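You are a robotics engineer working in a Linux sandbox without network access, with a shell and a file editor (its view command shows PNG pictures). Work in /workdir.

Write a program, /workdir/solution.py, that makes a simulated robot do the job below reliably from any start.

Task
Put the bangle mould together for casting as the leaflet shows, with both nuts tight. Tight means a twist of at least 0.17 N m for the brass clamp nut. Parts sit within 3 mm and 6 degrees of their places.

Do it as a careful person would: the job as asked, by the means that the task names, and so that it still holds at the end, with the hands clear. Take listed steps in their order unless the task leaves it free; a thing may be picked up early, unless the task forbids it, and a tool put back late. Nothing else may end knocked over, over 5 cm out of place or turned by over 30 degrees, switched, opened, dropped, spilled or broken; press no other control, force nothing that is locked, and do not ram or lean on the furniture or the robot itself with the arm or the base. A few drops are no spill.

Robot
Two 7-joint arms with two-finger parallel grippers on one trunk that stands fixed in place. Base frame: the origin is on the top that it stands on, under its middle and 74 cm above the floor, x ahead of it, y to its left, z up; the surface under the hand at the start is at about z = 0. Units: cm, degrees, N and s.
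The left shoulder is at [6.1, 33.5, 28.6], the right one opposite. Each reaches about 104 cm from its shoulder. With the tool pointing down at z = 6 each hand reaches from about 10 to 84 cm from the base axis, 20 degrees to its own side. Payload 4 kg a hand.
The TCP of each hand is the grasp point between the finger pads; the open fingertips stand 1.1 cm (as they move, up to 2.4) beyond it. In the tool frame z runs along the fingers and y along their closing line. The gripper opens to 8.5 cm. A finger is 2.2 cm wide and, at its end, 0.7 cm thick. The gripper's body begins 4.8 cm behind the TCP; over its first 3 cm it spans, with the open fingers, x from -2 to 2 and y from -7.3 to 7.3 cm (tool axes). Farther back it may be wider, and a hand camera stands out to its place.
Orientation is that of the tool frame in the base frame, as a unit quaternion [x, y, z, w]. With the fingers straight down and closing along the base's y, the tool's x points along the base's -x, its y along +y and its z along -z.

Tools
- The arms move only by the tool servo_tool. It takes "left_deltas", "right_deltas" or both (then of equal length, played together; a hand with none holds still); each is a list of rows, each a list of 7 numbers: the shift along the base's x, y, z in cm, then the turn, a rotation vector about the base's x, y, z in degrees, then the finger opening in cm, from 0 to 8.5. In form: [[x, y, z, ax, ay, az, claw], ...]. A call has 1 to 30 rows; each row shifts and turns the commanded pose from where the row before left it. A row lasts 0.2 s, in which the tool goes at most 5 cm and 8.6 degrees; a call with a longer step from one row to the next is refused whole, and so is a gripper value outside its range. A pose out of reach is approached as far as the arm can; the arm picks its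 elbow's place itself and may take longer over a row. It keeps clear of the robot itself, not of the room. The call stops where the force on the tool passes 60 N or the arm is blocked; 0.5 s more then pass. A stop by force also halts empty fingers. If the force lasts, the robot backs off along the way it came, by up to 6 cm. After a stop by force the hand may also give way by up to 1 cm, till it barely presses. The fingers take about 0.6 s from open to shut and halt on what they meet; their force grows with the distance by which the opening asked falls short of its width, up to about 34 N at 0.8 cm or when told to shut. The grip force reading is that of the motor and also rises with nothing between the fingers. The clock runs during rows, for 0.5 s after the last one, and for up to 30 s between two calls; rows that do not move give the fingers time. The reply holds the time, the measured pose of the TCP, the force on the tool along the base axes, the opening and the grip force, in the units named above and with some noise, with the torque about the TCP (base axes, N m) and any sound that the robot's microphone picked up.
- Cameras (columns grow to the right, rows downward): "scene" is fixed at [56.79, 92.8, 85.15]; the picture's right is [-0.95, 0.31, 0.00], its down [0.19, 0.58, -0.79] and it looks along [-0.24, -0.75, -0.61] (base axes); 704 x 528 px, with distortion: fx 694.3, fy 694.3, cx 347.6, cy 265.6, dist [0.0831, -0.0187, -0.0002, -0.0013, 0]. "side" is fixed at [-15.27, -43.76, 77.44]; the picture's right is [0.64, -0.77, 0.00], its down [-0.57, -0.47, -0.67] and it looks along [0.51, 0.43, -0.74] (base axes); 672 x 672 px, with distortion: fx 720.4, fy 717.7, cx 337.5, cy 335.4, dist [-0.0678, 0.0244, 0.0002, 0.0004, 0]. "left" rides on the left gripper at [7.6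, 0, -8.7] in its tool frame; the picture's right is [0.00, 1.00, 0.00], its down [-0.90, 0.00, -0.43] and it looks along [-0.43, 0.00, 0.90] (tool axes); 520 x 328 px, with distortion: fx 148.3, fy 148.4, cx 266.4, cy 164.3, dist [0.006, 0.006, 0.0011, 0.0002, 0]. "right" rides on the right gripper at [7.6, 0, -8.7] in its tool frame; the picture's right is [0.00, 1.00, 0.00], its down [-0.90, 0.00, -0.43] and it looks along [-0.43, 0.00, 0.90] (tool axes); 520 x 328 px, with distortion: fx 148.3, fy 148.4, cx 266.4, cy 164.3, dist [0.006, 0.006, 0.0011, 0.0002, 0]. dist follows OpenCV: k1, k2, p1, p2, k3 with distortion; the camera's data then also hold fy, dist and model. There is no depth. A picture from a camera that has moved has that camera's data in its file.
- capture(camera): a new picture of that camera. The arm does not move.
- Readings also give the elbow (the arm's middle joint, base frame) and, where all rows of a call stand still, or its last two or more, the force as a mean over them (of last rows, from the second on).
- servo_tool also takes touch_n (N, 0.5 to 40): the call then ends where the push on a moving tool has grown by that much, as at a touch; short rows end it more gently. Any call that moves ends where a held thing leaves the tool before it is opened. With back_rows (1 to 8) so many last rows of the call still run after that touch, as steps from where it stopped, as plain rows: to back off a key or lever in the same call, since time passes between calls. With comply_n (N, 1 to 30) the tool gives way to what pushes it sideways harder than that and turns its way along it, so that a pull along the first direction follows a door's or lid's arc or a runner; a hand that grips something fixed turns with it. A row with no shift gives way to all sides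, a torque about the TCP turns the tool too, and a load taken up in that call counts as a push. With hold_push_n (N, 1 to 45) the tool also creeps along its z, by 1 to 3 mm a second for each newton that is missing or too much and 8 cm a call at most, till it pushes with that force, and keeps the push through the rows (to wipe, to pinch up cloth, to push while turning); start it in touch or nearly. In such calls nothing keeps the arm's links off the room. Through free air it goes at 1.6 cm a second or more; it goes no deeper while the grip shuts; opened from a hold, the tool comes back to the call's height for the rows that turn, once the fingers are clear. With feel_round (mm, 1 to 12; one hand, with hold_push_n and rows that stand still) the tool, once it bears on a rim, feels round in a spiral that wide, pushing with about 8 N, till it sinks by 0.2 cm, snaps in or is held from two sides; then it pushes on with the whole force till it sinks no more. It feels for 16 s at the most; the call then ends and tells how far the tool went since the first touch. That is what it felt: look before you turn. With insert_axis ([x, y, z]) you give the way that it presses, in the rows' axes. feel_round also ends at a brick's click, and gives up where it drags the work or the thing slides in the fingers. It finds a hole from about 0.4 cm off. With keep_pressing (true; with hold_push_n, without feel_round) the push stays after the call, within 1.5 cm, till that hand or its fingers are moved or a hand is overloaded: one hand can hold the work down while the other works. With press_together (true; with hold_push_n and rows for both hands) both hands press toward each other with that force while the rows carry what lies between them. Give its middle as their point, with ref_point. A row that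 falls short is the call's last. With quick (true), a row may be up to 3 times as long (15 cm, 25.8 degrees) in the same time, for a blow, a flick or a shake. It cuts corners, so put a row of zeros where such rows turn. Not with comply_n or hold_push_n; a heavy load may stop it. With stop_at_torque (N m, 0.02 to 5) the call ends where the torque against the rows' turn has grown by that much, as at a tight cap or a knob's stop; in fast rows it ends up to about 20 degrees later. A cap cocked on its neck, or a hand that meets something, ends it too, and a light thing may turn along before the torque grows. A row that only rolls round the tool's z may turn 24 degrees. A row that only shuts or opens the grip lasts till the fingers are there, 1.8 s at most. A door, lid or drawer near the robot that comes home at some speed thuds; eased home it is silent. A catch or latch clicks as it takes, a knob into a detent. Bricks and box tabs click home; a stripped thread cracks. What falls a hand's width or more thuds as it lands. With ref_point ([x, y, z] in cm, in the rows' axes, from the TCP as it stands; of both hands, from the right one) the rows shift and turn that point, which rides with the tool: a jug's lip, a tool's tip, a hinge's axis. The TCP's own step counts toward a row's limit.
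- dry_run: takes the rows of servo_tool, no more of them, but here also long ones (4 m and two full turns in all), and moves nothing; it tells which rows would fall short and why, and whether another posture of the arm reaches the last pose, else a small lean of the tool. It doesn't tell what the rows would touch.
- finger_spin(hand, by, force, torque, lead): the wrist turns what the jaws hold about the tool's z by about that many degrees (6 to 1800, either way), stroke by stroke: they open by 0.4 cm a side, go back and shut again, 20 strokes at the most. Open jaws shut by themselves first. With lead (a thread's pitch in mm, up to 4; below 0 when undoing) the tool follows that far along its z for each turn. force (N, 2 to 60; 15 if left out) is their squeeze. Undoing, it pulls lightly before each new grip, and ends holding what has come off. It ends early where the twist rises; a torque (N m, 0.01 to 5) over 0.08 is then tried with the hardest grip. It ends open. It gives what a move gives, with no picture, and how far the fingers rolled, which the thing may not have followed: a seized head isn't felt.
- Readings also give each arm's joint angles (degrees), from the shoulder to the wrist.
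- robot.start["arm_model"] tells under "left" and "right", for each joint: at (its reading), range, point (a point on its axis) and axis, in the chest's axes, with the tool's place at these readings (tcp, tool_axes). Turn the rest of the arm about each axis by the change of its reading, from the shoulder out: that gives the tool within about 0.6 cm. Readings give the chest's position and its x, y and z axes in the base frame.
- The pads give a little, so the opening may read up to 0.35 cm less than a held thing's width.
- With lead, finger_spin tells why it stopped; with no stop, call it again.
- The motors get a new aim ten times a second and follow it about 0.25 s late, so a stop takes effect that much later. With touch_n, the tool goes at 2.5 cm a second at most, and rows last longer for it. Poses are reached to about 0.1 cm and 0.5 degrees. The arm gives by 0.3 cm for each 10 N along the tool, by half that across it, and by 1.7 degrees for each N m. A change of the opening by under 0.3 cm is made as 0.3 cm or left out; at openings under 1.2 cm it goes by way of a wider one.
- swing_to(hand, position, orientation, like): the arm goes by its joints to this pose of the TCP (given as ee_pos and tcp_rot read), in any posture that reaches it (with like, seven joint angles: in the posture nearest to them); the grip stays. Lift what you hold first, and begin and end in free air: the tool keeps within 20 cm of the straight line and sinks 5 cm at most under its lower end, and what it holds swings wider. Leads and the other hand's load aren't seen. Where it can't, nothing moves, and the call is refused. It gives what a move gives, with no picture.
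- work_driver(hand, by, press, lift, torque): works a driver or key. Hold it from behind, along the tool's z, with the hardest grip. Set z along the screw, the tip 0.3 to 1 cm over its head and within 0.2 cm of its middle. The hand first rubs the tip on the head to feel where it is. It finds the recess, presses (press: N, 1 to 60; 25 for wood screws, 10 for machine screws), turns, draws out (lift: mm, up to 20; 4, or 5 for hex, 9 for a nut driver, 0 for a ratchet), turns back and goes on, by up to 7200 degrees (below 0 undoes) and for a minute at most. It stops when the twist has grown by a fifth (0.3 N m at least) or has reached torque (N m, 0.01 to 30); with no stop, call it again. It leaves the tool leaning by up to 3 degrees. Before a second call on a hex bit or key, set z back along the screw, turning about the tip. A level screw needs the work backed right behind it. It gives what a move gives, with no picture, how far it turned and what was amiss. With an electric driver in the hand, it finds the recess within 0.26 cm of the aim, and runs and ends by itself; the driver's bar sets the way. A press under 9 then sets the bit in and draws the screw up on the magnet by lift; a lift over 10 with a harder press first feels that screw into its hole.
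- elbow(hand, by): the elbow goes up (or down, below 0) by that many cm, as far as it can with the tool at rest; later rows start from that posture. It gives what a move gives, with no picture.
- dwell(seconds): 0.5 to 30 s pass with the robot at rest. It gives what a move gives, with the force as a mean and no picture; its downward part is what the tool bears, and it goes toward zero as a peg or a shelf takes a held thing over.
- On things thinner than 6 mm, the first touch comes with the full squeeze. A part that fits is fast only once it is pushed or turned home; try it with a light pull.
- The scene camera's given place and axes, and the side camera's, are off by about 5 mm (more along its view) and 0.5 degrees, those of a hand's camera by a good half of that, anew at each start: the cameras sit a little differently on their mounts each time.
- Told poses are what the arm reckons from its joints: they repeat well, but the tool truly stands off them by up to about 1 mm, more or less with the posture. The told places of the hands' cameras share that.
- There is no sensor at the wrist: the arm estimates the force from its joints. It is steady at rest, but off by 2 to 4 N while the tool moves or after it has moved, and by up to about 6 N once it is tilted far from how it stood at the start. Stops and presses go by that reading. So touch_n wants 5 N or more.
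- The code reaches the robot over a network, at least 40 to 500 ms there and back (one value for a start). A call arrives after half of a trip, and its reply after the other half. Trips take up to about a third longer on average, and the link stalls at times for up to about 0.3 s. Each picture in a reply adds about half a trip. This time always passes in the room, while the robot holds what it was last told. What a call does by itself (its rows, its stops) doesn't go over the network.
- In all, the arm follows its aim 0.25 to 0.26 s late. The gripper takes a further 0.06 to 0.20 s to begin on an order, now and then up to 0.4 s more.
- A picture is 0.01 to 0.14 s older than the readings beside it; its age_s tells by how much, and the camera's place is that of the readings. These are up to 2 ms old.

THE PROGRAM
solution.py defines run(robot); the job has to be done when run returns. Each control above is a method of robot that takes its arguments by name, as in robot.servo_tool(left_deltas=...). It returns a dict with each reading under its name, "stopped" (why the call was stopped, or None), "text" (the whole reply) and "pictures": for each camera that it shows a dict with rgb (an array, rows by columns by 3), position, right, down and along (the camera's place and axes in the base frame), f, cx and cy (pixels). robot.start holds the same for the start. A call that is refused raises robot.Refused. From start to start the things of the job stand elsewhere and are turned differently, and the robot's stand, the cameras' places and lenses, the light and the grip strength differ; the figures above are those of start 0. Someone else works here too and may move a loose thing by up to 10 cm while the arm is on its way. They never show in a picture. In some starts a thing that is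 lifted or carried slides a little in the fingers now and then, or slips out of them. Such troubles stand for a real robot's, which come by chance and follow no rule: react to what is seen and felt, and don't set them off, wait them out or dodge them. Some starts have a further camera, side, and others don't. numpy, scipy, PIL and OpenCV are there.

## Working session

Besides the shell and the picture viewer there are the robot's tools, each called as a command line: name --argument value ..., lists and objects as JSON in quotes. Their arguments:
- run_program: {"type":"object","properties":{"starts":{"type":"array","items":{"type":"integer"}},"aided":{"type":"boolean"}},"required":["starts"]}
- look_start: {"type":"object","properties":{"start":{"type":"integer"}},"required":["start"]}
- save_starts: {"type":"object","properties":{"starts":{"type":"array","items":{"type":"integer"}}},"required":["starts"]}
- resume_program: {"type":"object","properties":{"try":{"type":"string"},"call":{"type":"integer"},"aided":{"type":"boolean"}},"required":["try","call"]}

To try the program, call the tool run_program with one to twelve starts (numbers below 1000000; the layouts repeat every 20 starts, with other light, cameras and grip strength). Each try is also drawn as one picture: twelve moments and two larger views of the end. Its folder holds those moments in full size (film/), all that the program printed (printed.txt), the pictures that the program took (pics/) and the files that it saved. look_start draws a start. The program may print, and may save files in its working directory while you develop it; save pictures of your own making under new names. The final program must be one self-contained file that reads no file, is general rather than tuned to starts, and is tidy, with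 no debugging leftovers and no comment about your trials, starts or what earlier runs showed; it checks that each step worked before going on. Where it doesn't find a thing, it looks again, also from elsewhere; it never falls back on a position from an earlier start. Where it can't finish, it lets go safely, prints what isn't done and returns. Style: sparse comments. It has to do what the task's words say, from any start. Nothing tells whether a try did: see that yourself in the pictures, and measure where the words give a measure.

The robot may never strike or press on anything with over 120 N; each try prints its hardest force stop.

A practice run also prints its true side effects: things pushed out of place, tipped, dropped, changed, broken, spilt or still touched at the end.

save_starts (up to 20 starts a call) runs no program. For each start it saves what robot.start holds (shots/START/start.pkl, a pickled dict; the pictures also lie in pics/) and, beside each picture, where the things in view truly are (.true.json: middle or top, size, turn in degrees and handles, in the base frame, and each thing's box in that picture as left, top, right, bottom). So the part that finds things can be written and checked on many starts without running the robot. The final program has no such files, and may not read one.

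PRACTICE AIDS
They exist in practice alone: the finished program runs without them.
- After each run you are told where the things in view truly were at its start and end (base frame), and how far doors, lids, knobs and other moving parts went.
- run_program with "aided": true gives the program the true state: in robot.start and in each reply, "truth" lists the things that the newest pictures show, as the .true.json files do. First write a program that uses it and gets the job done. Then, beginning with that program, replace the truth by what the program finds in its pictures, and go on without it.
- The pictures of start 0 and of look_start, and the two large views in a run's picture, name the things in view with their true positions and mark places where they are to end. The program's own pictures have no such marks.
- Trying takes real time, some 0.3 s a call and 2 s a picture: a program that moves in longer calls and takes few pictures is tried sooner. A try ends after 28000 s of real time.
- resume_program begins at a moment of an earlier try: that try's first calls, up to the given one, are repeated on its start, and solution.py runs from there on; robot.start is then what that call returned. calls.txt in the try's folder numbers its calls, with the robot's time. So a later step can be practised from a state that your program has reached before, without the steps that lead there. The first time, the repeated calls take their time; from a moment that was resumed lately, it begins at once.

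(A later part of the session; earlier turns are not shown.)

```bash
cd /workdir && wc -l src/*.py && cat w/build.sh && cat src/a_motion.py
```

```text
  210 src/a_motion.py
  240 src/b_vision.py
  177 src/c_parts.py
  187 src/d_plan.py
  219 src/e_find.py
  661 src/f_job.py
 1694 total
#!/bin/bash
# build.sh [extra files...]  : development build
cat src/a_motion.py src/b_vision.py src/c_parts.py src/d_plan.py src/e_find.py src/f_job.py "$@" w/dbg.py > solution.py
python -m py_compile solution.py
import contextlib
import copy
import functools
import itertools

import cv2
import numpy as np
from scipy.ndimage import gaussian_filter1d
from scipy.spatial.transform import Rotation as Rot

UP = np.array([0.0, 0.0, 1.0])


class Trouble(Exception):
    """A step did not work out."""


class Refusal(Trouble):
    """A move could not be made, and no harm is done."""


# ---------------------------------------------------------------- geometry

def wrap(angle):
    return (angle + 180.0) % 360.0 - 180.0


def unit(v):
    return v / np.maximum(np.linalg.norm(v, axis=-1, keepdims=True), 1e-9)


def heading(angle):
    return np.array([np.cos(np.radians(angle)), np.sin(np.radians(angle)), 0.0])


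def bearing(v):
    return np.degrees(np.arctan2(v[1], v[0]))


def turn(vector):
    return Rot.from_rotvec(np.radians(vector)).as_matrix()


def frame(yaw, lean):
    """Tool axes: fingers down, camera looking along yaw, tips swung that way by lean."""
    cy, sy, cl, sl = (f(np.radians(a)) for a in (yaw, lean) for f in (np.cos, np.sin))
    x = np.stack([-cy * cl, -sy * cl, -sl], -1)
    y = np.stack([-sy, cy, 0 * cy], -1)
    z = np.stack([cy * sl, sy * sl, -cl], -1)
    return np.stack([x, y, z], -1)


def tip_reach(opening):
    """How far the fingertips stand beyond the TCP."""
    return np.sqrt(5.72 ** 2 - (opening / 2 - 0.55) ** 2) - 3.26


def strain(joints):
    """How awkward rows of joint angles are; inf past the safe limits or with the wrist turned over."""
    used = abs(joints) / [150, 110, 165, 142, 150, 112, 162]
    cost = (used ** 8).sum(1) + abs(joints[:, 2]) / 25 + abs(joints[:, 4]) / 90
    over = (joints[:, 5] < 0) & (abs(joints[:, 4]) > 70)
    return np.where((used.max(1) > 1) | (joints[:, 3] < 30) | over, np.inf, cost)


def raised(pose, by):
    return np.asarray(pose, float) + [0, 0, by, 0, 0]


# ---------------------------------------------------------------- arms

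class Arm:
    """One arm. A pose is (x, y, z, yaw, lean)."""

    def __init__(self, robot, side):
        self.robot, self.side = robot, side
        self.sign = 1 if side == 'left' else -1
        model, chest = robot.start['arm_model'][side], np.array(robot.start['chest position'])
        self.zero = np.array(model['at'])
        self.points, self.axes = np.array(model['point']) + chest, unit(np.array(model['axis']))
        self.tcp = np.array(model['tcp']) + chest
        self.tool = Rot.from_matrix(np.array(model['tool_axes']).T).as_matrix()
        self.shoulder = self.points[0] * [1, 1, 0]
        self.claw, self.load = 8.5, None
        self.mount, self.calibrated = np.zeros(6), False
        self.read(robot.start)
        self.aim = self.pose

    def read(self, reply):
        def get(name):
            return np.array(reply[f'{self.side}_{name}'], float)
        self.p, self.R = get('ee_pos'), Rot.from_quat(get('tcp_rot')).as_matrix()
        self.joints, self.force, self.torque = get('joint angles'), get('contact_force'), get('wrist_torque')
        self.opening, self.squeeze = float(get('gripper_width')), float(get('grip_force'))
        yaw = wrap(bearing(self.R[:, 1]) - 90)
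        lean = np.degrees(np.arctan2(self.R[:, 2] @ heading(yaw), -self.R[2, 2]))
        self.pose = np.r_[self.p, yaw, lean]
        return reply

    def chain(self, joints):
        """TCP, tool axes, joint points and joint axes for rows of joint angles."""
        R, t = np.tile(np.eye(3), (len(joints), 1, 1)), np.zeros((len(joints), 3))
        points, axes = [], []
        for point, axis, change in zip(self.points, self.axes, (joints - self.zero).T):
            points.append(R @ point + t)
            axes.append(R @ axis)
            R = R @ turn(change[:, None] * axis)
            t = points[-1] - R @ point
        return R @ self.tcp + t, R @ self.tool, np.stack(points, 1), np.stack(axes, 1)

    def advance(self, joints, poses, free=1.0):
        """One least-motion step of the joints toward the poses, as the arm itself takes it."""
        p, R, points, axes = self.chain(joints)
        wanted = frame(poses[:, 3], poses[:, 4])
        error = np.c_[poses[:, :3] - p, 30 * Rot.from_matrix(wanted @ R.transpose(0, 2, 1)).as_rotvec()]
        J = np.concatenate([np.cross(axes, p[:, None] - points), 30 * axes], 2) * np.reshape(free, (-1, 1))
        step = np.degrees(J @ np.linalg.solve(J.transpose(0, 2, 1) @ J + np.eye(6), error[..., None]))[..., 0]
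        return joints + step / np.maximum(1, abs(step).max(1, keepdims=True) / 25)

    def reach(self, poses, joints):
        """Joint angles for the poses, near the given ones and with the same swivel of the elbow."""
        poses = np.atleast_2d(poses)
        joints = np.broadcast_to(joints, (len(poses), 7))
        for _ in range(16):
            joints = self.advance(joints, poses, [1, 1, 0, 1, 1, 1, 1])
        p, R = self.chain(joints)[:2]
        miss = abs(p - poses[:, :3]).max(1) + 30 * abs(R - frame(poses[:, 3], poses[:, 4])).max((1, 2))
        return np.where(miss[:, None] < 0.3, wrap(joints), 180.0)

    def postures(self, poses):
        """Six postures for each pose: three swivels of the elbow and the wrist either way round."""
        poses = np.repeat(poses, 3, 0)
        toward = bearing((poses[:, :3] - 31 * frame(poses[:, 3], poses[:, 4])[:, :, 2] - self.shoulder).T)
        joints = np.tile([[0.0, 20, swivel, 115, 0, 45, 0] for swivel in (0, 25, -25)], (len(poses) // 3, 1))
        joints[:, 0], joints[:, 6] = -self.sign * toward, 180 - self.sign * (poses[:, 3] - toward)
        joints = self.reach(poses, joints)
        return np.stack([joints, wrap(joints * [1, 1, 1, 1, 1, -1, 1] + [0, 0, 0, 0, 180, 0, 180])], 1).reshape(-1, 7)

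    def call(self, control, **arguments):
        try:
            return self.read(getattr(self.robot, control)(**arguments))
        except self.robot.Refused as refusal:
            raise Refusal(f'the {self.side} arm refused: {refusal}') from None

    def halt(self, why):
        self.aim = self.pose
        raise Trouble(f'the {self.side} arm: {why}')

    def swing(self, pose, joints):
        orientation = Rot.from_matrix(frame(pose[3], pose[4])).as_quat().tolist()
        stopped = self.call('swing_to', hand=self.side, position=pose[:3].tolist(), orientation=orientation,
                            like=joints.tolist())['stopped']
        if stopped or np.linalg.norm(self.p - pose[:3]) > 1:
            self.halt(stopped or 'fell short')
        self.aim = np.array(pose, float)

    def play(self, rows, **options):
        """Run the rows; tells whether they ended at a touch."""
        for first in range(0, len(rows), 30):
            chunk = np.array(rows[first:first + 30], float).tolist()
            stopped = self.call('servo_tool', **{f'{self.side}_deltas': chunk}, **options)['stopped']
            if stopped and (not options or 'measured' in stopped):
                self.halt(stopped)
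            if stopped:
                return True
        return False

    def still(self, count):
        return [[0, 0, 0, 0, 0, 0, self.claw]] * count

    def go(self, pose, step=3.5, **options):
        """Go straight from the commanded pose to this one; tells whether that ended at a touch."""
        span = np.r_[pose[:3] - self.aim[:3], wrap(pose[3:] - self.aim[3:])]
        count = int(max(np.linalg.norm(span[:3]) / step, np.linalg.norm(span[3:]) / 7)) + 1
        frames = frame(*np.linspace(self.aim[3:], self.aim[3:] + span[3:], count + 1).T)
        frames[0] = self.R if self.aim is self.pose else frames[0]
        turns = Rot.from_matrix(frames[1:] @ frames[:-1].transpose(0, 2, 1)).as_rotvec(degrees=True)
        if self.play([[*span[:3] / count, *by, self.claw] for by in turns] + self.still(1), **options):
            self.aim = self.aim + span * ((self.p - self.aim[:3]) @ span[:3]) / max(span[:3] @ span[:3], 1e-6)
            return True
        if np.linalg.norm(self.p - pose[:3]) > 0.8:
            self.halt('fell short')
        self.aim = np.array(pose, float)
        return False

    def spin(self, by, torque, pitch):
        """Turn what stands between the jaws; gives why that stopped early, if it did, and how far the fingers rolled."""
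        reply = self.call('finger_spin', hand=self.side, by=by, force=60, torque=torque, lead=10 * pitch)
        self.aim = self.pose
        return reply['stopped'] or '', abs(reply.get('fingers rolled', 0))

    def unwind(self, yaw, joints):
        """Roll the upright tool back to a yaw, the way round that takes the wrist back to these joint angles."""
        wound = 1.2 * self.sign * (self.joints[6] - joints[6])
        by = wound + wrap(yaw - self.aim[3] - wound)
        count = int(abs(by) / 15) + 1
        self.play([[0, 0, 0, 0, 0, by / count, self.claw]] * count)
        self.aim = np.r_[self.aim[:3], yaw, self.aim[4]]

    def lower(self, pose, step):
        """Go down to the pose, or till something bears the tool; gives the height left to go."""
        touched, left = self.go(pose, step, touch_n=7), self.p[2] - pose[2]
        return max(0.01, left) if touched or left > 0.2 else 0.0

    def grip(self, opening):
        self.claw = float(np.clip(opening, 0, 8.5))
        self.play(self.still(3))

    def holds(self, width):
        return self.squeeze > 6 and -0.4 < self.opening - width < 0.6
```

```bash
cd /workdir && cat src/f_job.py
```

```text
# ---------------------------------------------------------------- the job

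STEPS = [CORE, SHELL, SHELL, PLATE, NUT, NUT, VENT, CONE]
WORK_AREA = np.array([[9.0, -55.0], [54.0, 55.0]])
FELT, SURFACES = 0.5, (0.3, 1.3, 3.2)
PITCH, NUT_START, SPIN_OPENING = 0.1, 0.63, 3.8
TIGHT, FIRM = 0.18, 0.3
SHELL_DROP, SHELL_HOVER, RUN_UP, DRAG = 1.3, 2.1, 1.5, 3.0


class Seat:
    """Where a part belongs on another. Its foot engages at the height entry, and is let go short of its place."""

    def __init__(self, on, at, turned, entry, short=0.0):
        self.on, self.at, self.turned, self.entry, self.short = on, np.array(at, float), turned, entry, short

    @property
    def p(self):
        return self.on.at(self.at)

    @property
    def yaw(self):
        return self.on.yaw + self.turned

    def holds(self, part):
        """Whether the part sits here; a nut may still stand high on its stud, a shell be askew on it."""
        anchor = np.array([STUD * (part.kind is SHELL), 0, 0])
        off = part.at(anchor) - self.p - turn([0, 0, self.yaw]) @ anchor
        return (np.hypot(*off[:2]) < 0.35 and -0.4 < off[2] < (0.85 if part.kind is NUT else 0.3)
                and part.R[2, 2] > (0.997 if part.kind.big else 0.98)
                and (part.kind.round or abs(wrap(part.yaw - self.yaw)) < 15))


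class Job(Bench):

    def __init__(self, robot):
        super().__init__(robot)
        self.asides, self.reviewed, self.nudges = itertools.cycle((0, 30, -75, 90)), False, 0

    def fitted(self, kind):
        return [part for part in self.parts if part.kind is kind and part.fitted]

    def loose(self, kind):
        return [part for part in self.parts if part.kind is kind and not part.fitted]

    def seats(self, kind):
        """The free places for a part of this kind."""
        on = (self.fitted(PLATE) or self.fitted(BASE))[0]
        if kind is CORE:
            return [Seat(on, BASE_TOP * UP, 0, 2.25)]
        if kind is SHELL:
            turns = [first.yaw - on.yaw + 180 for first in self.fitted(SHELL)] or [0, 180]
            return [Seat(on, STUD * (np.round(heading(by)) - heading(by)) + BASE_TOP * UP, by, STUD_TOP, SHELL_DROP)
                    for by in turns]
        if kind is PLATE:
            return [Seat(on, (BASE_TOP + 2) * UP, by, 6.5) for by in (0, 180)]
        if kind is NUT:
            seats = [Seat(on, (x, 0, 0.8), 0, STUD_TOP, NUT_START) for x in (STUD, -STUD)]
            return [seat for seat in seats if all(np.linalg.norm(seat.p - nut.p) > 3 for nut in self.fitted(NUT))]
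        return [Seat(on, (VENT_PORT if kind is VENT else CONE_PORT) - 0.73 * UP, 0, PLATE_TOP)]

    # looking

    def look(self, arm):
        view = View(arm, self.robot.capture(camera=arm.side)['pictures'][arm.side])
        if arm.load:
            self.check_load(arm, view)
            view = view.without([arm.load.part])
        return view

    def check_load(self, arm, view):
        """Follow a held part that has slid or swung in the fingers."""
        load, kind, pinch = arm.load, arm.load.kind, arm.load.grasp.pinch
        if not arm.holds(load.grasp.width):
            raise Trouble(f'the {kind.name} slipped out')
        p, R = load.seen or (load.p, load.R)
        fits, sideways = [], 0.03 if load.seen and load.sure else 0.3
        for slid, swung, hinge in ((0, 0, 0), (0, 0, 5), (0.6, 0, 0), (0.6, 0, 5), (0, 10, 5), (0, -10, 5)):
            body = Body(kind.shape, arm.p + arm.R @ p, arm.R @ R, (sideways, 0.1, 0.5, 0.5, hinge, 0.5), frame(arm.pose[3], 0))
            body.pivot = pinch
            body.p, body.R = body.moved(np.array([0, 0, slid, 0, swung, 0]))
            fit([body], [view], (5, 4, 3, 2, 2))
            fits.append((body.match - (0.04 if kind.big or load.missed else 0.35) * bool(hinge) - 0.05 * bool(slid or swung), body))
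            if hinge and body.match > 0.7:
                break
        body = max(fits, key=lambda option: option[0])[1]
        shift = ((body.at(pinch) - arm.p) @ arm.R - p - R @ pinch) * [1, 0, 1]
        swing = Rot.from_matrix(arm.R.T @ body.R @ R.T).as_rotvec(degrees=True) * [0, 1, 0]
        changed = np.linalg.norm(shift) > 0.15 or abs(swing[1]) > (1.2 if kind.big else 2.5)
        note('   in hand', shift, swing[1].round(1), f'{body.match:.2f}', 'CHANGED' * bool(changed and load.seen), np.round([f[1].match for f in fits], 2))
        if body.match > 0.5 and (changed or not load.seen):
            def moved(p, R):
                return p + R @ pinch + shift - turn(swing) @ R @ pinch, turn(swing) @ R
            if load.seen or not load.sure:
                load.p, load.R = moved(load.p, load.R)
            p, R = moved(p, R)
        load.seen = p, R
        load.follow(arm.p, arm.R)

    def inspect(self, arm, pose, joints):
        """Look at what lies under the pose from both sides, and then from just above it."""
        near = [part.heights.max() for part in self.parts
                if np.linalg.norm(part.middle - pose[:3]) < 25 and not (arm.load and part is arm.load.part)]
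        hover = raised(pose, max(5, max(near, default=0) + 1.5 - self.lowest(arm, pose[None, :3], frame(*pose[3:])[None])))
        poses = np.array([hover + np.r_[9 * heading(pose[3] + way), by, 0]
                          for by in (0, 25, -25) for way in (40, -40, 90, -90, 0, 135, -135)])
        angles = arm.reach(poses, joints)
        cost = strain(angles) + np.arange(21) + 50 * (self.clearance(arm, angles, 8.5, arm.load and arm.load.part) < 1)
        ways = [way for way in cost.argsort()[:2] if cost[way] < 50]
        self.travel(arm, *((poses[ways[0]], angles[ways[0]]) if ways else (hover, arm.reach(hover, joints)[0])))
        views = [self.look(arm)]
        for stop in [*poses[ways[1:]], hover]:
            arm.go(stop, 2.5)
            views.append(self.look(arm))
        return views

    def survey(self):
        """Pictures of the whole work area, with the cameras turned another way than the last time."""
        views, aside = [], next(self.asides)
        for arm in self.arms:
            arm.claw = 8.5
            for x, y, z in ((26, 4, 22), (26, 19, 22), (28, 34, 25)):
                pose = np.array([x, y * arm.sign, z, 180 + aside * arm.sign, 0], float)
                self.travel(arm, pose, arm.postures(pose[None])[0])
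                views.append(self.look(arm))
        return views

    def calibrate(self, arm, views):
        """Measure how the camera sits on the hand, from four sides of a flat part."""
        views = [view for view in views if view.arm is arm]
        parts = locate(SHELL, views, WORK_AREA, SURFACES[:1], 2) + locate(PLATE, views, WORK_AREA, SURFACES[:1])
        parts, bases = [part for part in parts if part.level], locate(BASE, views, WORK_AREA, [0])
        if not parts:
            return
        part = min(parts, key=lambda part: np.linalg.norm(part.middle - [30, 18 * arm.sign, 0]))
        out, close = part.middle - arm.shoulder, []
        spot = arm.shoulder + heading(bearing(out)) * max(25.5, np.hypot(*out[:2])) + 9 * UP
        for way in (45, 135, 225, 315):
            pose = np.r_[spot, bearing(out) + way, 0]
            self.travel(arm, pose, arm.postures(pose[None])[0])
            close.append(self.look(arm))
        part.freedom = np.array([1, 1, 0, 0, 0, 5.0])
        fit([part], close, (12, 10, 8, 6, 4, 3), calibrate=True)
        part.freedom[2] = 0.5
        fit([part, *bases], views + close, (4, 3, 2, 2), calibrate=True)
        note('   height', part.p, part.match, [base.match for base in bases], arm.mount)
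        on_table = part.p[2] < FELT / 2 and any(base.match > 0.7 for base in bases)
        part.p[2], part.freedom[2] = 0 if on_table else FELT, 0
        fit([part], close, (4, 3, 2, 2), calibrate=True)
        note('calib', arm.side, arm.mount, part.p, part.yaw, part.match)
        arm.calibrated = part.match > 0.7
        arm.mount = arm.mount * arm.calibrated

    def track(self, views):
        """Bring the pose of the mould, and of the shells while they show, up to date."""
        mould = [part for part in self.parts if part.fitted]
        guide = (self.fitted(PLATE) or self.fitted(BASE))[0]
        poses = [(part.p, part.R) for part in mould]
        p, R = guide.p, guide.R

        def carry(to):
            change = to.R @ R.T
            for part, (old_p, old_R) in zip(mould, poses):
                part.p, part.R = to.p + change @ (old_p - p), change @ old_R

        def guesses():
            yield Part(guide.kind, p, R)
            for guess in level_guesses(guide.kind, views, around(p, 16), [p[2]], 4):
                yield Part(guide.kind, guess.p, guess.R @ turn([0, 0, 180 * (guess.R[:, 0] @ R[:, 0] < 0)]))

        matches = []
        for guess in guesses():
            carry(guess)
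            bare = [view.without([part for part in mould if part.p[2] > p[2]]) for view in views]
            fit([guess], bare, (5, 4, 3, 2, 2))
            note('   track', guide.kind.name, guess.p - p, f'{guess.yaw - bearing(R[:, 0]):.2f} m{guess.match:.2f} s{guess.seen:.2f}')
            matches.append(guess.match)
            if guess.match > 0.55:
                carry(guess)
                break
        else:
            carry(Part(guide.kind, p, R))
            if matches[0] < max(0.35, max(matches) - 0.05):
                raise Trouble('the mould is not to be seen')
        for shell in self.fitted(SHELL) if guide.kind is BASE else ():
            trial = Body(SHELL.shape, shell.p, shell.R, (0.1, 0.1, 0, 0, 0, 5))
            trial.pivot = np.array([STUD, 0, 0])
            fit([trial], views, (8, 6, 4, 3, 2, 2))
            note('   shell', (trial.p - guide.p) @ guide.R, f'{wrap(2 * (trial.yaw - guide.yaw)) / 2:.2f} m{trial.match:.2f}')
            if trial.match > 0.55:
                shell.p, shell.R = trial.p, trial.R

    def take_stock(self, views):
        """Find the mould and all parts that are still loose."""
        if self.fitted(BASE):
            self.track(views)
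        parts = [part for part in self.parts if part.fitted] or locate(BASE, views, WORK_AREA, [0], least=POSSIBLE)
        for kind in dict.fromkeys(STEPS) if parts else ():
            missing = STEPS.count(kind) - len(self.fitted(kind))
            if missing:
                bare = [view.without(self.fitted(kind)) for view in views]
                parts += locate(kind, bare, WORK_AREA, SURFACES, missing, least=LIKELY if kind.big else POSSIBLE)
        self.parts = parts

    def spot(self, part, views):
        """Find the part again, close up; the record of it is replaced or struck out."""
        kind = part.kind
        others = [other for other in self.parts if other.kind is kind and other is not part]
        hints = [Part(kind, part.p + high * UP, part.R) for high in (0, 1.2)]
        found = locate(kind, [view.without(others) for view in views], around(part.middle, 13),
                       {0.3, round(part.heights.min(), 1)}, hints=hints)
        self.parts.remove(part)
        if not found:
            raise Trouble(f'the {kind.name} is not where it was')
        resting = found[0].level or (not kind.big and abs(found[0].R[2, 2]) < 0.3)
        for above in found[0].heights.min() - np.array([0, FELT]):
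            found[0].p[2] -= above * (resting and abs(above) < 0.22)
        found[0].shifted = part.shifted
        self.parts.insert(0, found[0])
        return found[0]

    def begin(self):
        """Measure the room, calibrate both cameras and find the base."""
        views = [View(arm, self.robot.start['pictures'][arm.side]) for arm in self.arms]
        for arm in self.arms:
            arm.go(raised(arm.aim, max(1, 31 - arm.p[2])))
        foot = find_leaflet(views)
        if foot is None:
            foot = find_leaflet([self.look(arm) for arm in self.arms])
        self.leaflet = self.leaflet if foot is None else foot
        for arm in self.arms + self.arms:
            if abs(arm.joints - self.rest(arm)[1]).max() > 30:
                with contextlib.suppress(Trouble):
                    arm.swing(*self.rest(arm))
        for _ in range(4):
            with contextlib.suppress(Trouble):
                note('SURVEY')
                views = self.survey()
                self.sides = [max(side, table_edge(views, sign)) for side, sign in zip(self.sides, (1, -1))]
                note('room', self.leaflet.ravel(), self.sides)
                for arm in self.arms:
                    if not arm.calibrated:
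                        self.calibrate(arm, views)
                if all(arm.calibrated for arm in self.arms):
                    self.take_stock(views)
            if self.parts:
                return
        raise Trouble('the mould and its parts were not found')

    # handling

    def pick(self, arm, part, grasp, grip):
        """Take the part and lift it; tells whether the fingers got well down round it."""
        kind = part.kind
        arm.claw = grasp.opening
        arm.go(np.r_[grip[:2], arm.aim[2], grip[3:]], 2.0)
        arm.play(arm.still(2))
        left = arm.lower(raised(grip, 1.0), 0.5)
        left = left + 1.0 if left else arm.lower(grip if part.upright else raised(grip, -0.15), 0.25)
        if left > part.handle(grasp)[1] + (-0.5 if part.upright else 0.05):
            self.blocked.append((grip, 4))
            raise Trouble(f'something is in the way of the {kind.name}')
        if left:
            arm.go(raised(arm.aim, 0.1))
        arm.grip(grasp.width - 1.0)
        if not arm.holds(grasp.width):
            arm.grip(grasp.opening)
            raise Trouble(f'the fingers missed the {kind.name}')
        arm.load = Load(part, grasp, arm.p, arm.R)
        arm.load.home = arm.aim, arm.joints
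        if part.level and kind.big and part.p[2] < 0.7:
            self.vacated.append(arm.load.origin)
        if arm.load.sure:
            self.look(arm)
        arm.go(raised(arm.aim, 2.5), 1.0)
        self.look(arm)
        return part.upright or part.shifted or left < 0.5

    def let_go(self, arm, press_to=None):
        """Open and rise clear; if a pose is given, first press the part down with the fingertips as far as that."""
        grasp, arm.load = arm.load.grasp, None
        arm.grip(grasp.width + 0.8)
        if press_to is not None:
            arm.go(raised(arm.aim, grasp.depth + 0.7), 1.0)
            arm.grip(grasp.width - 0.9)
            arm.lower(press_to, 0.2)
            note('   pressed', 0, arm.p[2] - press_to[2])
        arm.go(raised(arm.aim, 4.5), 1.0)
        arm.claw = 8.5

    def set_down(self, arm, pose):
        arm.lower(raised(pose, -0.3), 0.3)
        arm.load.follow(arm.p, arm.R)
        self.let_go(arm)

    def shift(self, arm):
        """Put the load down so that it is better to take; failing that where it came from, or straight down."""
        load, options = arm.load, [(100.0, *arm.load.home)]
        landings = [self.landing(arm, load, None, yaws, spot)
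                    for spot in self.spots(load) for yaws in EVERY_WAY.reshape(8, -1)]
< truncated lines 303-379 >
...e {load.kind.name} sits badly in the fingers')
        load.p = load.p - (left - 0.9) * UP @ arm.R

    def insert(self, arm, seat, yaw):
        """Lower the load into its seat, trying round about wherever it lands short; tells whether it went in."""
        load, kind = arm.load, arm.load.kind
        if not kind.big:
            self.gauge(arm, seat, yaw)
        arm.go(load.over(seat.p * [1, 1, 0] + (seat.entry + 0.8) * UP, yaw)[0], 1.0)
        short, beyond = (SHELL_HOVER, 0.0) if kind is SHELL else (seat.short, 0.7)
        centre, shift, twist, tries, ledge = np.zeros(3), np.zeros(3), 0.0, 0, seat.entry
        for count in range(24 if kind.big or load.missed else 7):
            if kind.big and count % 6 < 2:
                self.look(arm)
            goal = load.over(seat.p + shift + (short - beyond) * UP, yaw + twist)[0]
            arm.go(np.r_[goal[:2], arm.aim[2], goal[3:]], 1.0)
            high = arm.lower(goal, 0.2) - beyond
            note('   lowered', count, round(high, 2), shift, twist)
            if high < 0.2:
                if kind is SHELL:
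                    self.rock(arm, seat, seat.p + shift, yaw)
                return high > (-0.5 if kind.big else -0.3)
            if not arm.holds(load.grasp.width):
                raise Trouble(f'the {kind.name} slipped out')
            foot, tries = seat.p[2] + short + high, tries + 1
            if foot < ledge - 0.22:
                centre, ledge, tries = shift, foot, 1
            threaded = ledge < seat.entry - 0.5
            shift = centre + (0.08 if threaded else 0.075 * np.sqrt(tries)) * heading(137.5 * tries)
            twist = 0.5 * (tries // 2 % 4) * (-1) ** tries * (threaded and kind is PLATE)
            arm.go(np.r_[arm.aim[:2], arm.p[2] + 0.3, arm.aim[3:]], 1.0)
        load.missed = True
        return False

    def rock(self, arm, seat, place, yaw):
        """Take a shell on down its stud. The second dips one horn to turn the first out of the other's way."""
        load, stud, square = arm.load, place + (STUD + 0.03) * heading(seat.yaw), -wrap(2 * seat.turned) / 2
        ways = [(SHELL_HOVER, 2.5, 0), (1.95, 2.5, 3), (1.95, -1.5, 3), (1.5, -2.5, 1.5)]
        ways += [(SHELL_DROP, square + twist, 0) for twist in (2.2, -1.4, 0.7, 0)]
        for high, twist, dip in ways if self.fitted(SHELL) else ways[-1:]:
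            attitude = yaw + twist, load.lean - dip * np.sign(load.R[1, 0])
            arm.go(np.r_[stud + (high + 0.4) * UP - frame(*attitude) @ (load.p + load.R @ [STUD, 0, 0.4]), attitude], 0.2)

    def place(self, arm, seat):
        """Carry the load to the seat and leave it there; gives the tool's pose and joint angles at the seat."""
        load = arm.load
        for _ in range(4):
            cost, pose, joints = self.landing(arm, load, seat)
            if not np.isfinite(cost):
                break
            expected = seat.p
            try:
                self.track(self.inspect(arm, pose, joints))
            except Refusal:
                continue
            seat = min(self.seats(load.kind), key=lambda new: np.linalg.norm(new.p - seat.p) + abs(wrap(new.yaw - seat.yaw)))
            yaw = pose[3] if load.kind.round else load.yaw_for(seat.yaw)
            note('PLACE', load.kind.name, pose, joints)
            if np.linalg.norm(seat.p - expected) < 1 and abs(load.lean - pose[4]) < 5 and self.insert(arm, seat, yaw):
                self.let_go(arm, raised(arm.aim, -0.6) if load.kind is SHELL else None)
                load.part.p, load.part.R = seat.p + NUT_START * (load.kind is NUT) * UP, turn([0, 0, seat.yaw])
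                return pose, joints
        raise Trouble(f'the {load.kind.name} does not go into its place')

    def settled(self, part):
        """Count the part as fitted if it sits in one of its places."""
        for seat in self.seats(part.kind):
            if seat.holds(part):
                part.fitted, part.R = True, turn([0, 0, part.yaw])
                part.p[2] = part.p[2] if part.kind is NUT else seat.p[2]
        return part.fitted

    def outlook(self, seat):
        """How awkward it will be to stand up what lies on its side, with the plate in this seat."""
        future, cost = copy.copy(self), 0.0
        plate = Part(PLATE, seat.p, turn([0, 0, seat.yaw]))
        plate.fitted = True
        future.parts = [plate, *self.fitted(CORE), *(Part(NUT, plate.at((x, 0, 0.8)), plate.R) for x in (STUD, -STUD))]
        for part in self.loose(VENT) + self.loose(CONE):
            if not part.upright:
                grasp = part.kind.grasps[0]
                grip = part.grips(grasp, np.array([bearing(part.R[:, 2])]), -45)[0]
                load = Load(part, grasp, grip[:3], frame(*grip[3:]))
                cost += min(30, *(future.landing(arm, load, future.seats(part.kind)[0])[0] for arm in self.arms))
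        return cost

    def next_move(self, kind):
        """The next part and, if it can be taken, its seat (none: shift it first), hand, grasp, pose and joint angles."""
        parts, seats, centre = self.loose(kind), self.seats(kind), self.fitted(BASE)[0].p
        parts = [part for part in parts if np.linalg.norm(part.middle - centre) < 9] or parts
        plans = {(part, seat): self.plan(part, seat) for part in parts for seat in seats}

        def total(move):
            later = [plan[0] for other, plan in plans.items() if not set(other) & set(move)]
            return plans[move][0] + 0.9 * min(later + [50]) + (self.outlook(move[1]) if kind is PLATE else 0)

        move = min(plans, key=total)
        direct, part = np.isfinite(plans[move][0]), move[0]
        ready = part.upright if kind is NUT else kind.round or part.shifted or part.R[2, 2] > 0.998
        if direct and ready:
            return *move, *plans[move][1:]
        beside = [other for other in self.parts if not other.fitted and other not in parts
                  and np.linalg.norm(other.middle - part.middle) < 7]
        shifts = {other: self.plan(other, None) for other in ([part] if direct else parts + beside)}
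        other = min(shifts, key=lambda other: shifts[other][0] + (other in beside) * (3 + 20 * other.shifted))
        if np.isfinite(shifts[other][0]):
            return other, None, *shifts[other][1:]
        return (*move, *plans[move][1:]) if direct else (part,)

    def attempt(self, kind):
        """One go at bringing a part of this kind into its place."""
        if len(self.loose(kind) + self.fitted(kind)) < STEPS.count(kind):
            self.take_stock(self.survey())
        if any(self.settled(part) for part in self.loose(kind)):
            return
        if not self.loose(kind):
            raise Trouble(f'the {kind.name} is not to be found')
        expected, *move = self.next_move(kind)
        if not move:
            self.drag(expected)
            raise Trouble(f'no hand can take the {kind.name} where it is')
        seat, arm, grasp, grip, joints = move
        note('PICK', expected.kind.name, arm.side, grip, joints, 'RELAY' * (not seat), f'CORNER{grasp.turned:.0f}' * bool(grasp.turned))
        part = self.spot(expected, self.inspect(arm, grip, joints))
        if part.kind is kind and self.settled(part):
            return
        axis = 2 if part.kind.round else 0
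        if np.linalg.norm(part.middle - expected.middle) > 1 or part.R[:, axis] @ expected.R[:, axis] < 0.97:
            raise Trouble(f'the {kind.name} keeps moving')
        askew = bearing(part.R[:, axis]) - bearing(expected.R[:, axis]) if abs(part.R[2, axis]) < 0.9 else 0
        grip = part.grips(grasp, np.array([grip[3] + askew]), grip[4])[0]
        if not self.pick(arm, part, grasp, grip) or not seat:
            self.shift(arm)
            raise Trouble(f'the {kind.name} lies awkwardly')
        last, self.reviewed = self.place(arm, seat), False
        try:
            part.fitted = True
            views = self.inspect(arm, *last)
            self.track(views)
        except Trouble:
            self.parts.remove(part)
            raise
        part.fitted = False
        if not self.settled(self.spot(part, views)):
            raise Trouble(f'the {kind.name} did not stay in its place')

    def twist(self, shell):
        return wrap(2 * (shell.yaw - self.fitted(BASE)[0].yaw)) / 2

    def crooked(self):
        """Whether a shell stands askew on its stud while it can still be turned."""
        limit = min(2 + self.nudges / 2, 5)
        return not self.fitted(PLATE) and any(abs(self.twist(shell)) > limit for shell in self.fitted(SHELL))

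    def square(self):
        """Push the side of the shell that stands most askew back into line, with the shut fingers."""
        shell, base = max(self.fitted(SHELL), key=lambda shell: abs(self.twist(shell))), self.fitted(BASE)[0]
        along, centre, poses = shell.yaw - self.twist(shell), base.p, []
        way, self.nudges = along + 90 * np.sign(self.twist(shell)), self.nudges + 1
        for ahead, lean in itertools.product((1, -1), range(-30, 31, 10)):
            attitude, overhang = (way + 90 - 90 * ahead, lean), 0.7 * np.tan(np.radians(max(0, -ahead * lean)))
            corner = centre + heading(along) - (SHELL_SIDE[1][1] + RUN_UP + overhang) * heading(way) + 2.5 * UP
            poses.append(np.r_[corner - frame(*attitude) @ [-1.1 * ahead, 0, tip_reach(0)], attitude])
        arm, pose, joints = self.handiest(np.array(poses), 0, abs(np.array(poses)[:, 4]) / 8)
        note('SQUARE', arm.side, pose, np.array([self.twist(shell) for shell in self.fitted(SHELL)]))
        self.track(self.inspect(arm, pose, joints))
        if np.linalg.norm(base.p - centre) < 0.5:
            pose = pose + np.r_[base.p - centre, 0, 0]
            self.stroke(arm, pose, (RUN_UP + 0.08 + abs(pose[4]) / 200) * heading(way), False)
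            self.track(self.inspect(arm, pose, joints))
        if self.crooked():
            raise Trouble('the shells stand askew')

    def tighten(self):
        """Spin a nut down its stud till it takes the twist asked for, give it some more, and see that it is down."""
        nut, best = next(nut for nut in self.fitted(NUT) if not nut.tight), (np.inf,)
        grasp = NUT.grasps[0]
        for arm, ahead in itertools.product(self.arms, (-80, -95, -65)):
            stroke = nut.grips(grasp, bearing(nut.p - arm.shoulder) + ahead - np.array([0, 80, 160]), 0)
            joints = arm.postures(stroke)[::6]
            cost = strain(joints).sum() + 20 * max(0, 0.5 - self.clearance(arm, joints, SPIN_OPENING, nut).min())
            best = min(best, (cost, arm, stroke[0], joints[0]), key=lambda option: option[0])
        if len(best) == 1:
            raise Trouble('no hand can turn the nut')
        _, arm, pose, joints = best
        note('SPIN', arm.side, pose, joints)
        high = self.nut_height(nut, self.inspect(arm, pose, joints))
        seated = PLATE_TOP + grasp.at[2] - 0.95 + tip_reach(grasp.width)
        arm.claw = SPIN_OPENING
        arm.go(np.r_[nut.p[:2], arm.aim[2:]], 2.0)
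        arm.play(arm.still(2))
        if arm.lower(np.r_[arm.aim[:2], seated + max(0.0, high), arm.aim[3:]], 0.4):
            raise Trouble('the fingers do not get round the nut')
        for _ in range(4):
            stopped, rolled = arm.spin(1800, TIGHT, PITCH)
            high -= PITCH * rolled / 360
            arm.go(np.r_[arm.aim[:2], seated + max(0.0, high), arm.aim[3:]])
            if stopped:
                break
        if 'twist' in stopped:
            arm.spin(45, FIRM, PITCH)
        arm.go(raised(arm.aim, 4.5), 1.0)
        arm.unwind(pose[3], joints)
        arm.claw = 8.5
        nut.tight = self.nut_height(nut, self.inspect(arm, pose, joints)) < 0.25 and 'twist' in stopped
        if not nut.tight:
            raise Trouble('a nut does not come tight')

    def nut_height(self, nut, views):
        """How far the nut stands above the plate."""
        self.track(views)
        fits = [Body(NUT.shape, np.r_[nut.p[:2], PLATE_TOP + high], np.eye(3), (0.5, 0.5, 0.7, 0, 0, 0))
                for high in (0, NUT_START)]
        fit(fits, views, (4, 3, 2, 2))
        seen = max(fits, key=lambda body: body.match)
        note('   nut', seen.p - nut.p, seen.p[2], f'{seen.match:.2f}')
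        if seen.match < LIKELY or np.linalg.norm((seen.p - nut.p)[:2]) > 0.5:
            self.parts.remove(nut)
            raise Trouble('a nut is not to be seen on its stud')
        nut.p = seen.p
        return nut.p[2] - PLATE_TOP

    def review(self):
        """Look the finished mould over; what has left its port has to be fitted again."""
        plate = self.fitted(PLATE)[0]
        poses = np.array([[*plate.p[:2], 11, yaw, 0] for yaw in EVERY_WAY])
        arm, pose, joints = self.handiest(poses, 8.5, 3 * abs(np.sin(np.radians(EVERY_WAY - plate.yaw))))
        note('REVIEW', arm.side, pose)
        views = self.inspect(arm, pose, joints)
        self.track(views)
        self.reviewed = True
        for part in self.fitted(VENT) + self.fitted(CONE):
            part.fitted = False
            with contextlib.suppress(Trouble):
                self.settled(self.spot(part, views))

    def to_do(self):
        """The steps that are left, in the leaflet's order, each as words and as a function."""
        steps = []
        for kind in dict.fromkeys(STEPS):
            missing = STEPS.count(kind) - len(self.fitted(kind))
            steps += [(f'fit a {kind.name}', functools.partial(self.attempt, kind))] * missing
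            if kind is SHELL and self.crooked():
                steps.append(('square the shells', self.square))
            if kind is NUT:
                steps += [('tighten a nut', self.tighten)] * (2 - sum(nut.tight for nut in self.fitted(NUT)))
        return steps + [('look the mould over', self.review)] * (not self.reviewed)

    def assemble(self):
        self.begin()
        in_a_row, in_all = 0, 0
        while self.to_do():
            try:
                self.free_hands()
                self.to_do()[0][1]()
                in_a_row = 0
            except Trouble as trouble:
                note('TROUBLE', trouble)
                in_a_row, in_all = in_a_row + 1, in_all + 1
                if in_a_row > 14 or in_all > 40:
                    raise

    def withdraw(self):
        """Put down what is still held and take both hands clear."""
        for _ in range(3):
            with contextlib.suppress(Trouble):
                self.free_hands()
            for arm in self.arms:
                with contextlib.suppress(Trouble):
                    if arm.p[2] < 14:
                        arm.go(raised(arm.aim, 15 - arm.p[2]), 1.5)
                    self.park(arm)


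def run(robot):
    job = Job(robot)
    try:
        job.assemble()
        print('The mould is put together and both nuts are tight.')
    except Exception as trouble:
        note('GAVE UP', __import__('traceback').format_exc())
        print(f'Stopped, as {trouble}. Not done: {", ".join(words for words, _ in job.to_do())}.')
    job.withdraw()
```

```bash
cd /workdir && sed -n 298,382p src/f_job.py
```

```text
    def shift(self, arm):
        """Put the load down so that it is better to take; failing that where it came from, or straight down."""
        load, options = arm.load, [(100.0, *arm.load.home)]
        landings = [self.landing(arm, load, None, yaws, spot)
                    for spot in self.spots(load) for yaws in EVERY_WAY.reshape(8, -1)]
        for cost, pose, joints in sorted(landings, key=lambda option: option[0]):
            if cost + 4 < min(option[0] for option in options):
                load.follow(pose[:3], frame(*pose[3:]))
                options.append((cost + min(50, self.plan(load.part, self.seats(load.kind)[-1])[0]), pose, joints))
        load.part.shifted = True
        for cost, pose, joints in sorted(options, key=lambda option: option[0]):
            note('   shift', round(cost, 1), pose)
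            if cost > 50:
                self.blocked.append((pose, 3))
            with contextlib.suppress(Refusal):
                self.travel(arm, raised(pose, 2.5), arm.reach(raised(pose, 2.5), joints)[0])
                return self.set_down(arm, pose)
        self.set_down(arm, raised(arm.aim, -self.lowest(arm, arm.p[None], arm.R[None])))

    def stroke(self, arm, pose, by, may_touch):
        """Come down at the pose with shut fingers and go sideways from there."""
        arm.grip(0)
        arm.go(np.r_[pose[:2], arm.aim[2:]], 2.0)
        if not arm.lower(pose, 0.3) or may_touch:
            arm.go(arm.aim + np.r_[by, 0, 0], 0.15)
        arm.go(raised(arm.aim - np.r_[0.3 * by, 0, 0], 6), 1.0)
        arm.claw = 8.5

    def drag(self, part):
        """Draw a part that no hand can take away from what is next to it, with the fingertips on or behind its top."""
        obstacles, (foot_x, foot_y, _) = self.obstacles(part), self.leaflet.T

        def room(way):
            goal = (part.middle + DRAG * way)[:2]
            gaps = np.linalg.norm(obstacles[:, :2] - goal, axis=1) - obstacles[:, 3]
            return min(gaps.min(), np.interp(goal[1], foot_y, foot_x) - goal[0])

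        way, points = max(map(heading, EVERY_WAY), key=room), part.at(part.kind.points)
        top = points[points[:, 2] > points[:, 2].max() - 0.2].mean(0)
        yaws, leans, backs = np.reshape(np.meshgrid(EVERY_WAY, [0.0, -15, 15, -30, 30], [1.6, 0.8, -0.3]), (3, -1))
        poses = np.c_[top - np.outer(backs, way) - tip_reach(0) * frame(yaws, leans)[:, :, 2], yaws, leans]
        arm, pose, joints = self.handiest(poses, 0, abs(leans) / 5 - 5 * backs, part)
        note('DRAG', arm.side, pose, way)
        seen = self.spot(part, self.inspect(arm, pose, joints))
        if np.linalg.norm(seen.middle - part.middle) < 0.7:
            pose = raised(pose + np.r_[seen.middle - part.middle, 0, 0], -0.8)
            able = np.isfinite(strain(arm.reach(pose + np.outer(np.linspace(0, DRAG, 6), np.r_[way, 0, 0]), joints)))
            self.stroke(arm, pose, DRAG * able.mean() * way, True)
            self.spot(seen, self.inspect(arm, pose, joints))

    def shed(self, arm):
        """Strike out a part that has left its place in the fingers; if it hangs on there, take it back."""
        load, arm.load = arm.load, None
        self.parts.remove(load.part)
        arm.go(raised(arm.aim, 4), 1.0)
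        arm.grip(0)
        note('   shed', arm.opening, arm.squeeze)
        if arm.opening > 0.3:
            pose, joints = load.home
            self.travel(arm, raised(pose, 6), arm.reach(raised(pose, 6), joints)[0])
            arm.lower(pose, 0.3)
        arm.grip(load.grasp.opening + 1)

    def free_hands(self):
        """Put down whatever is still held, and strike out what has been lost."""
        for arm in self.arms:
            if arm.load and arm.holds(arm.load.grasp.width):
                self.shift(arm)
            elif arm.load:
                self.shed(arm)

    def gauge(self, arm, seat, yaw):
        """Touch the plate beside the seat with the load's foot, to learn how far down that stands."""
        load, aside = arm.load, 1.7 * heading(bearing(seat.p - seat.on.p) + 90)
        poses = np.concatenate([load.over((seat.p + way) * [1, 1, 0] + PLATE_TOP * UP, yaw) for way in (aside, -aside)])
        pose = poses[self.clearance(arm, arm.reach(poses, arm.joints), arm.opening, load.part).argmax()]
        arm.go(raised(pose, 2.0), 1.0)
        left = arm.lower(raised(pose, -0.9), 0.2)
        note('   gauge', round(left - 0.9, 2))
        arm.go(raised(pose, 2.0), 1.0)
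        if not 0 < left < 1.8:
            raise Trouble(f'the {load.kind.name} sits badly in the fingers')
        load.p = load.p - (left - 0.9) * UP @ arm.R

    def insert(self, arm, seat, yaw):
```

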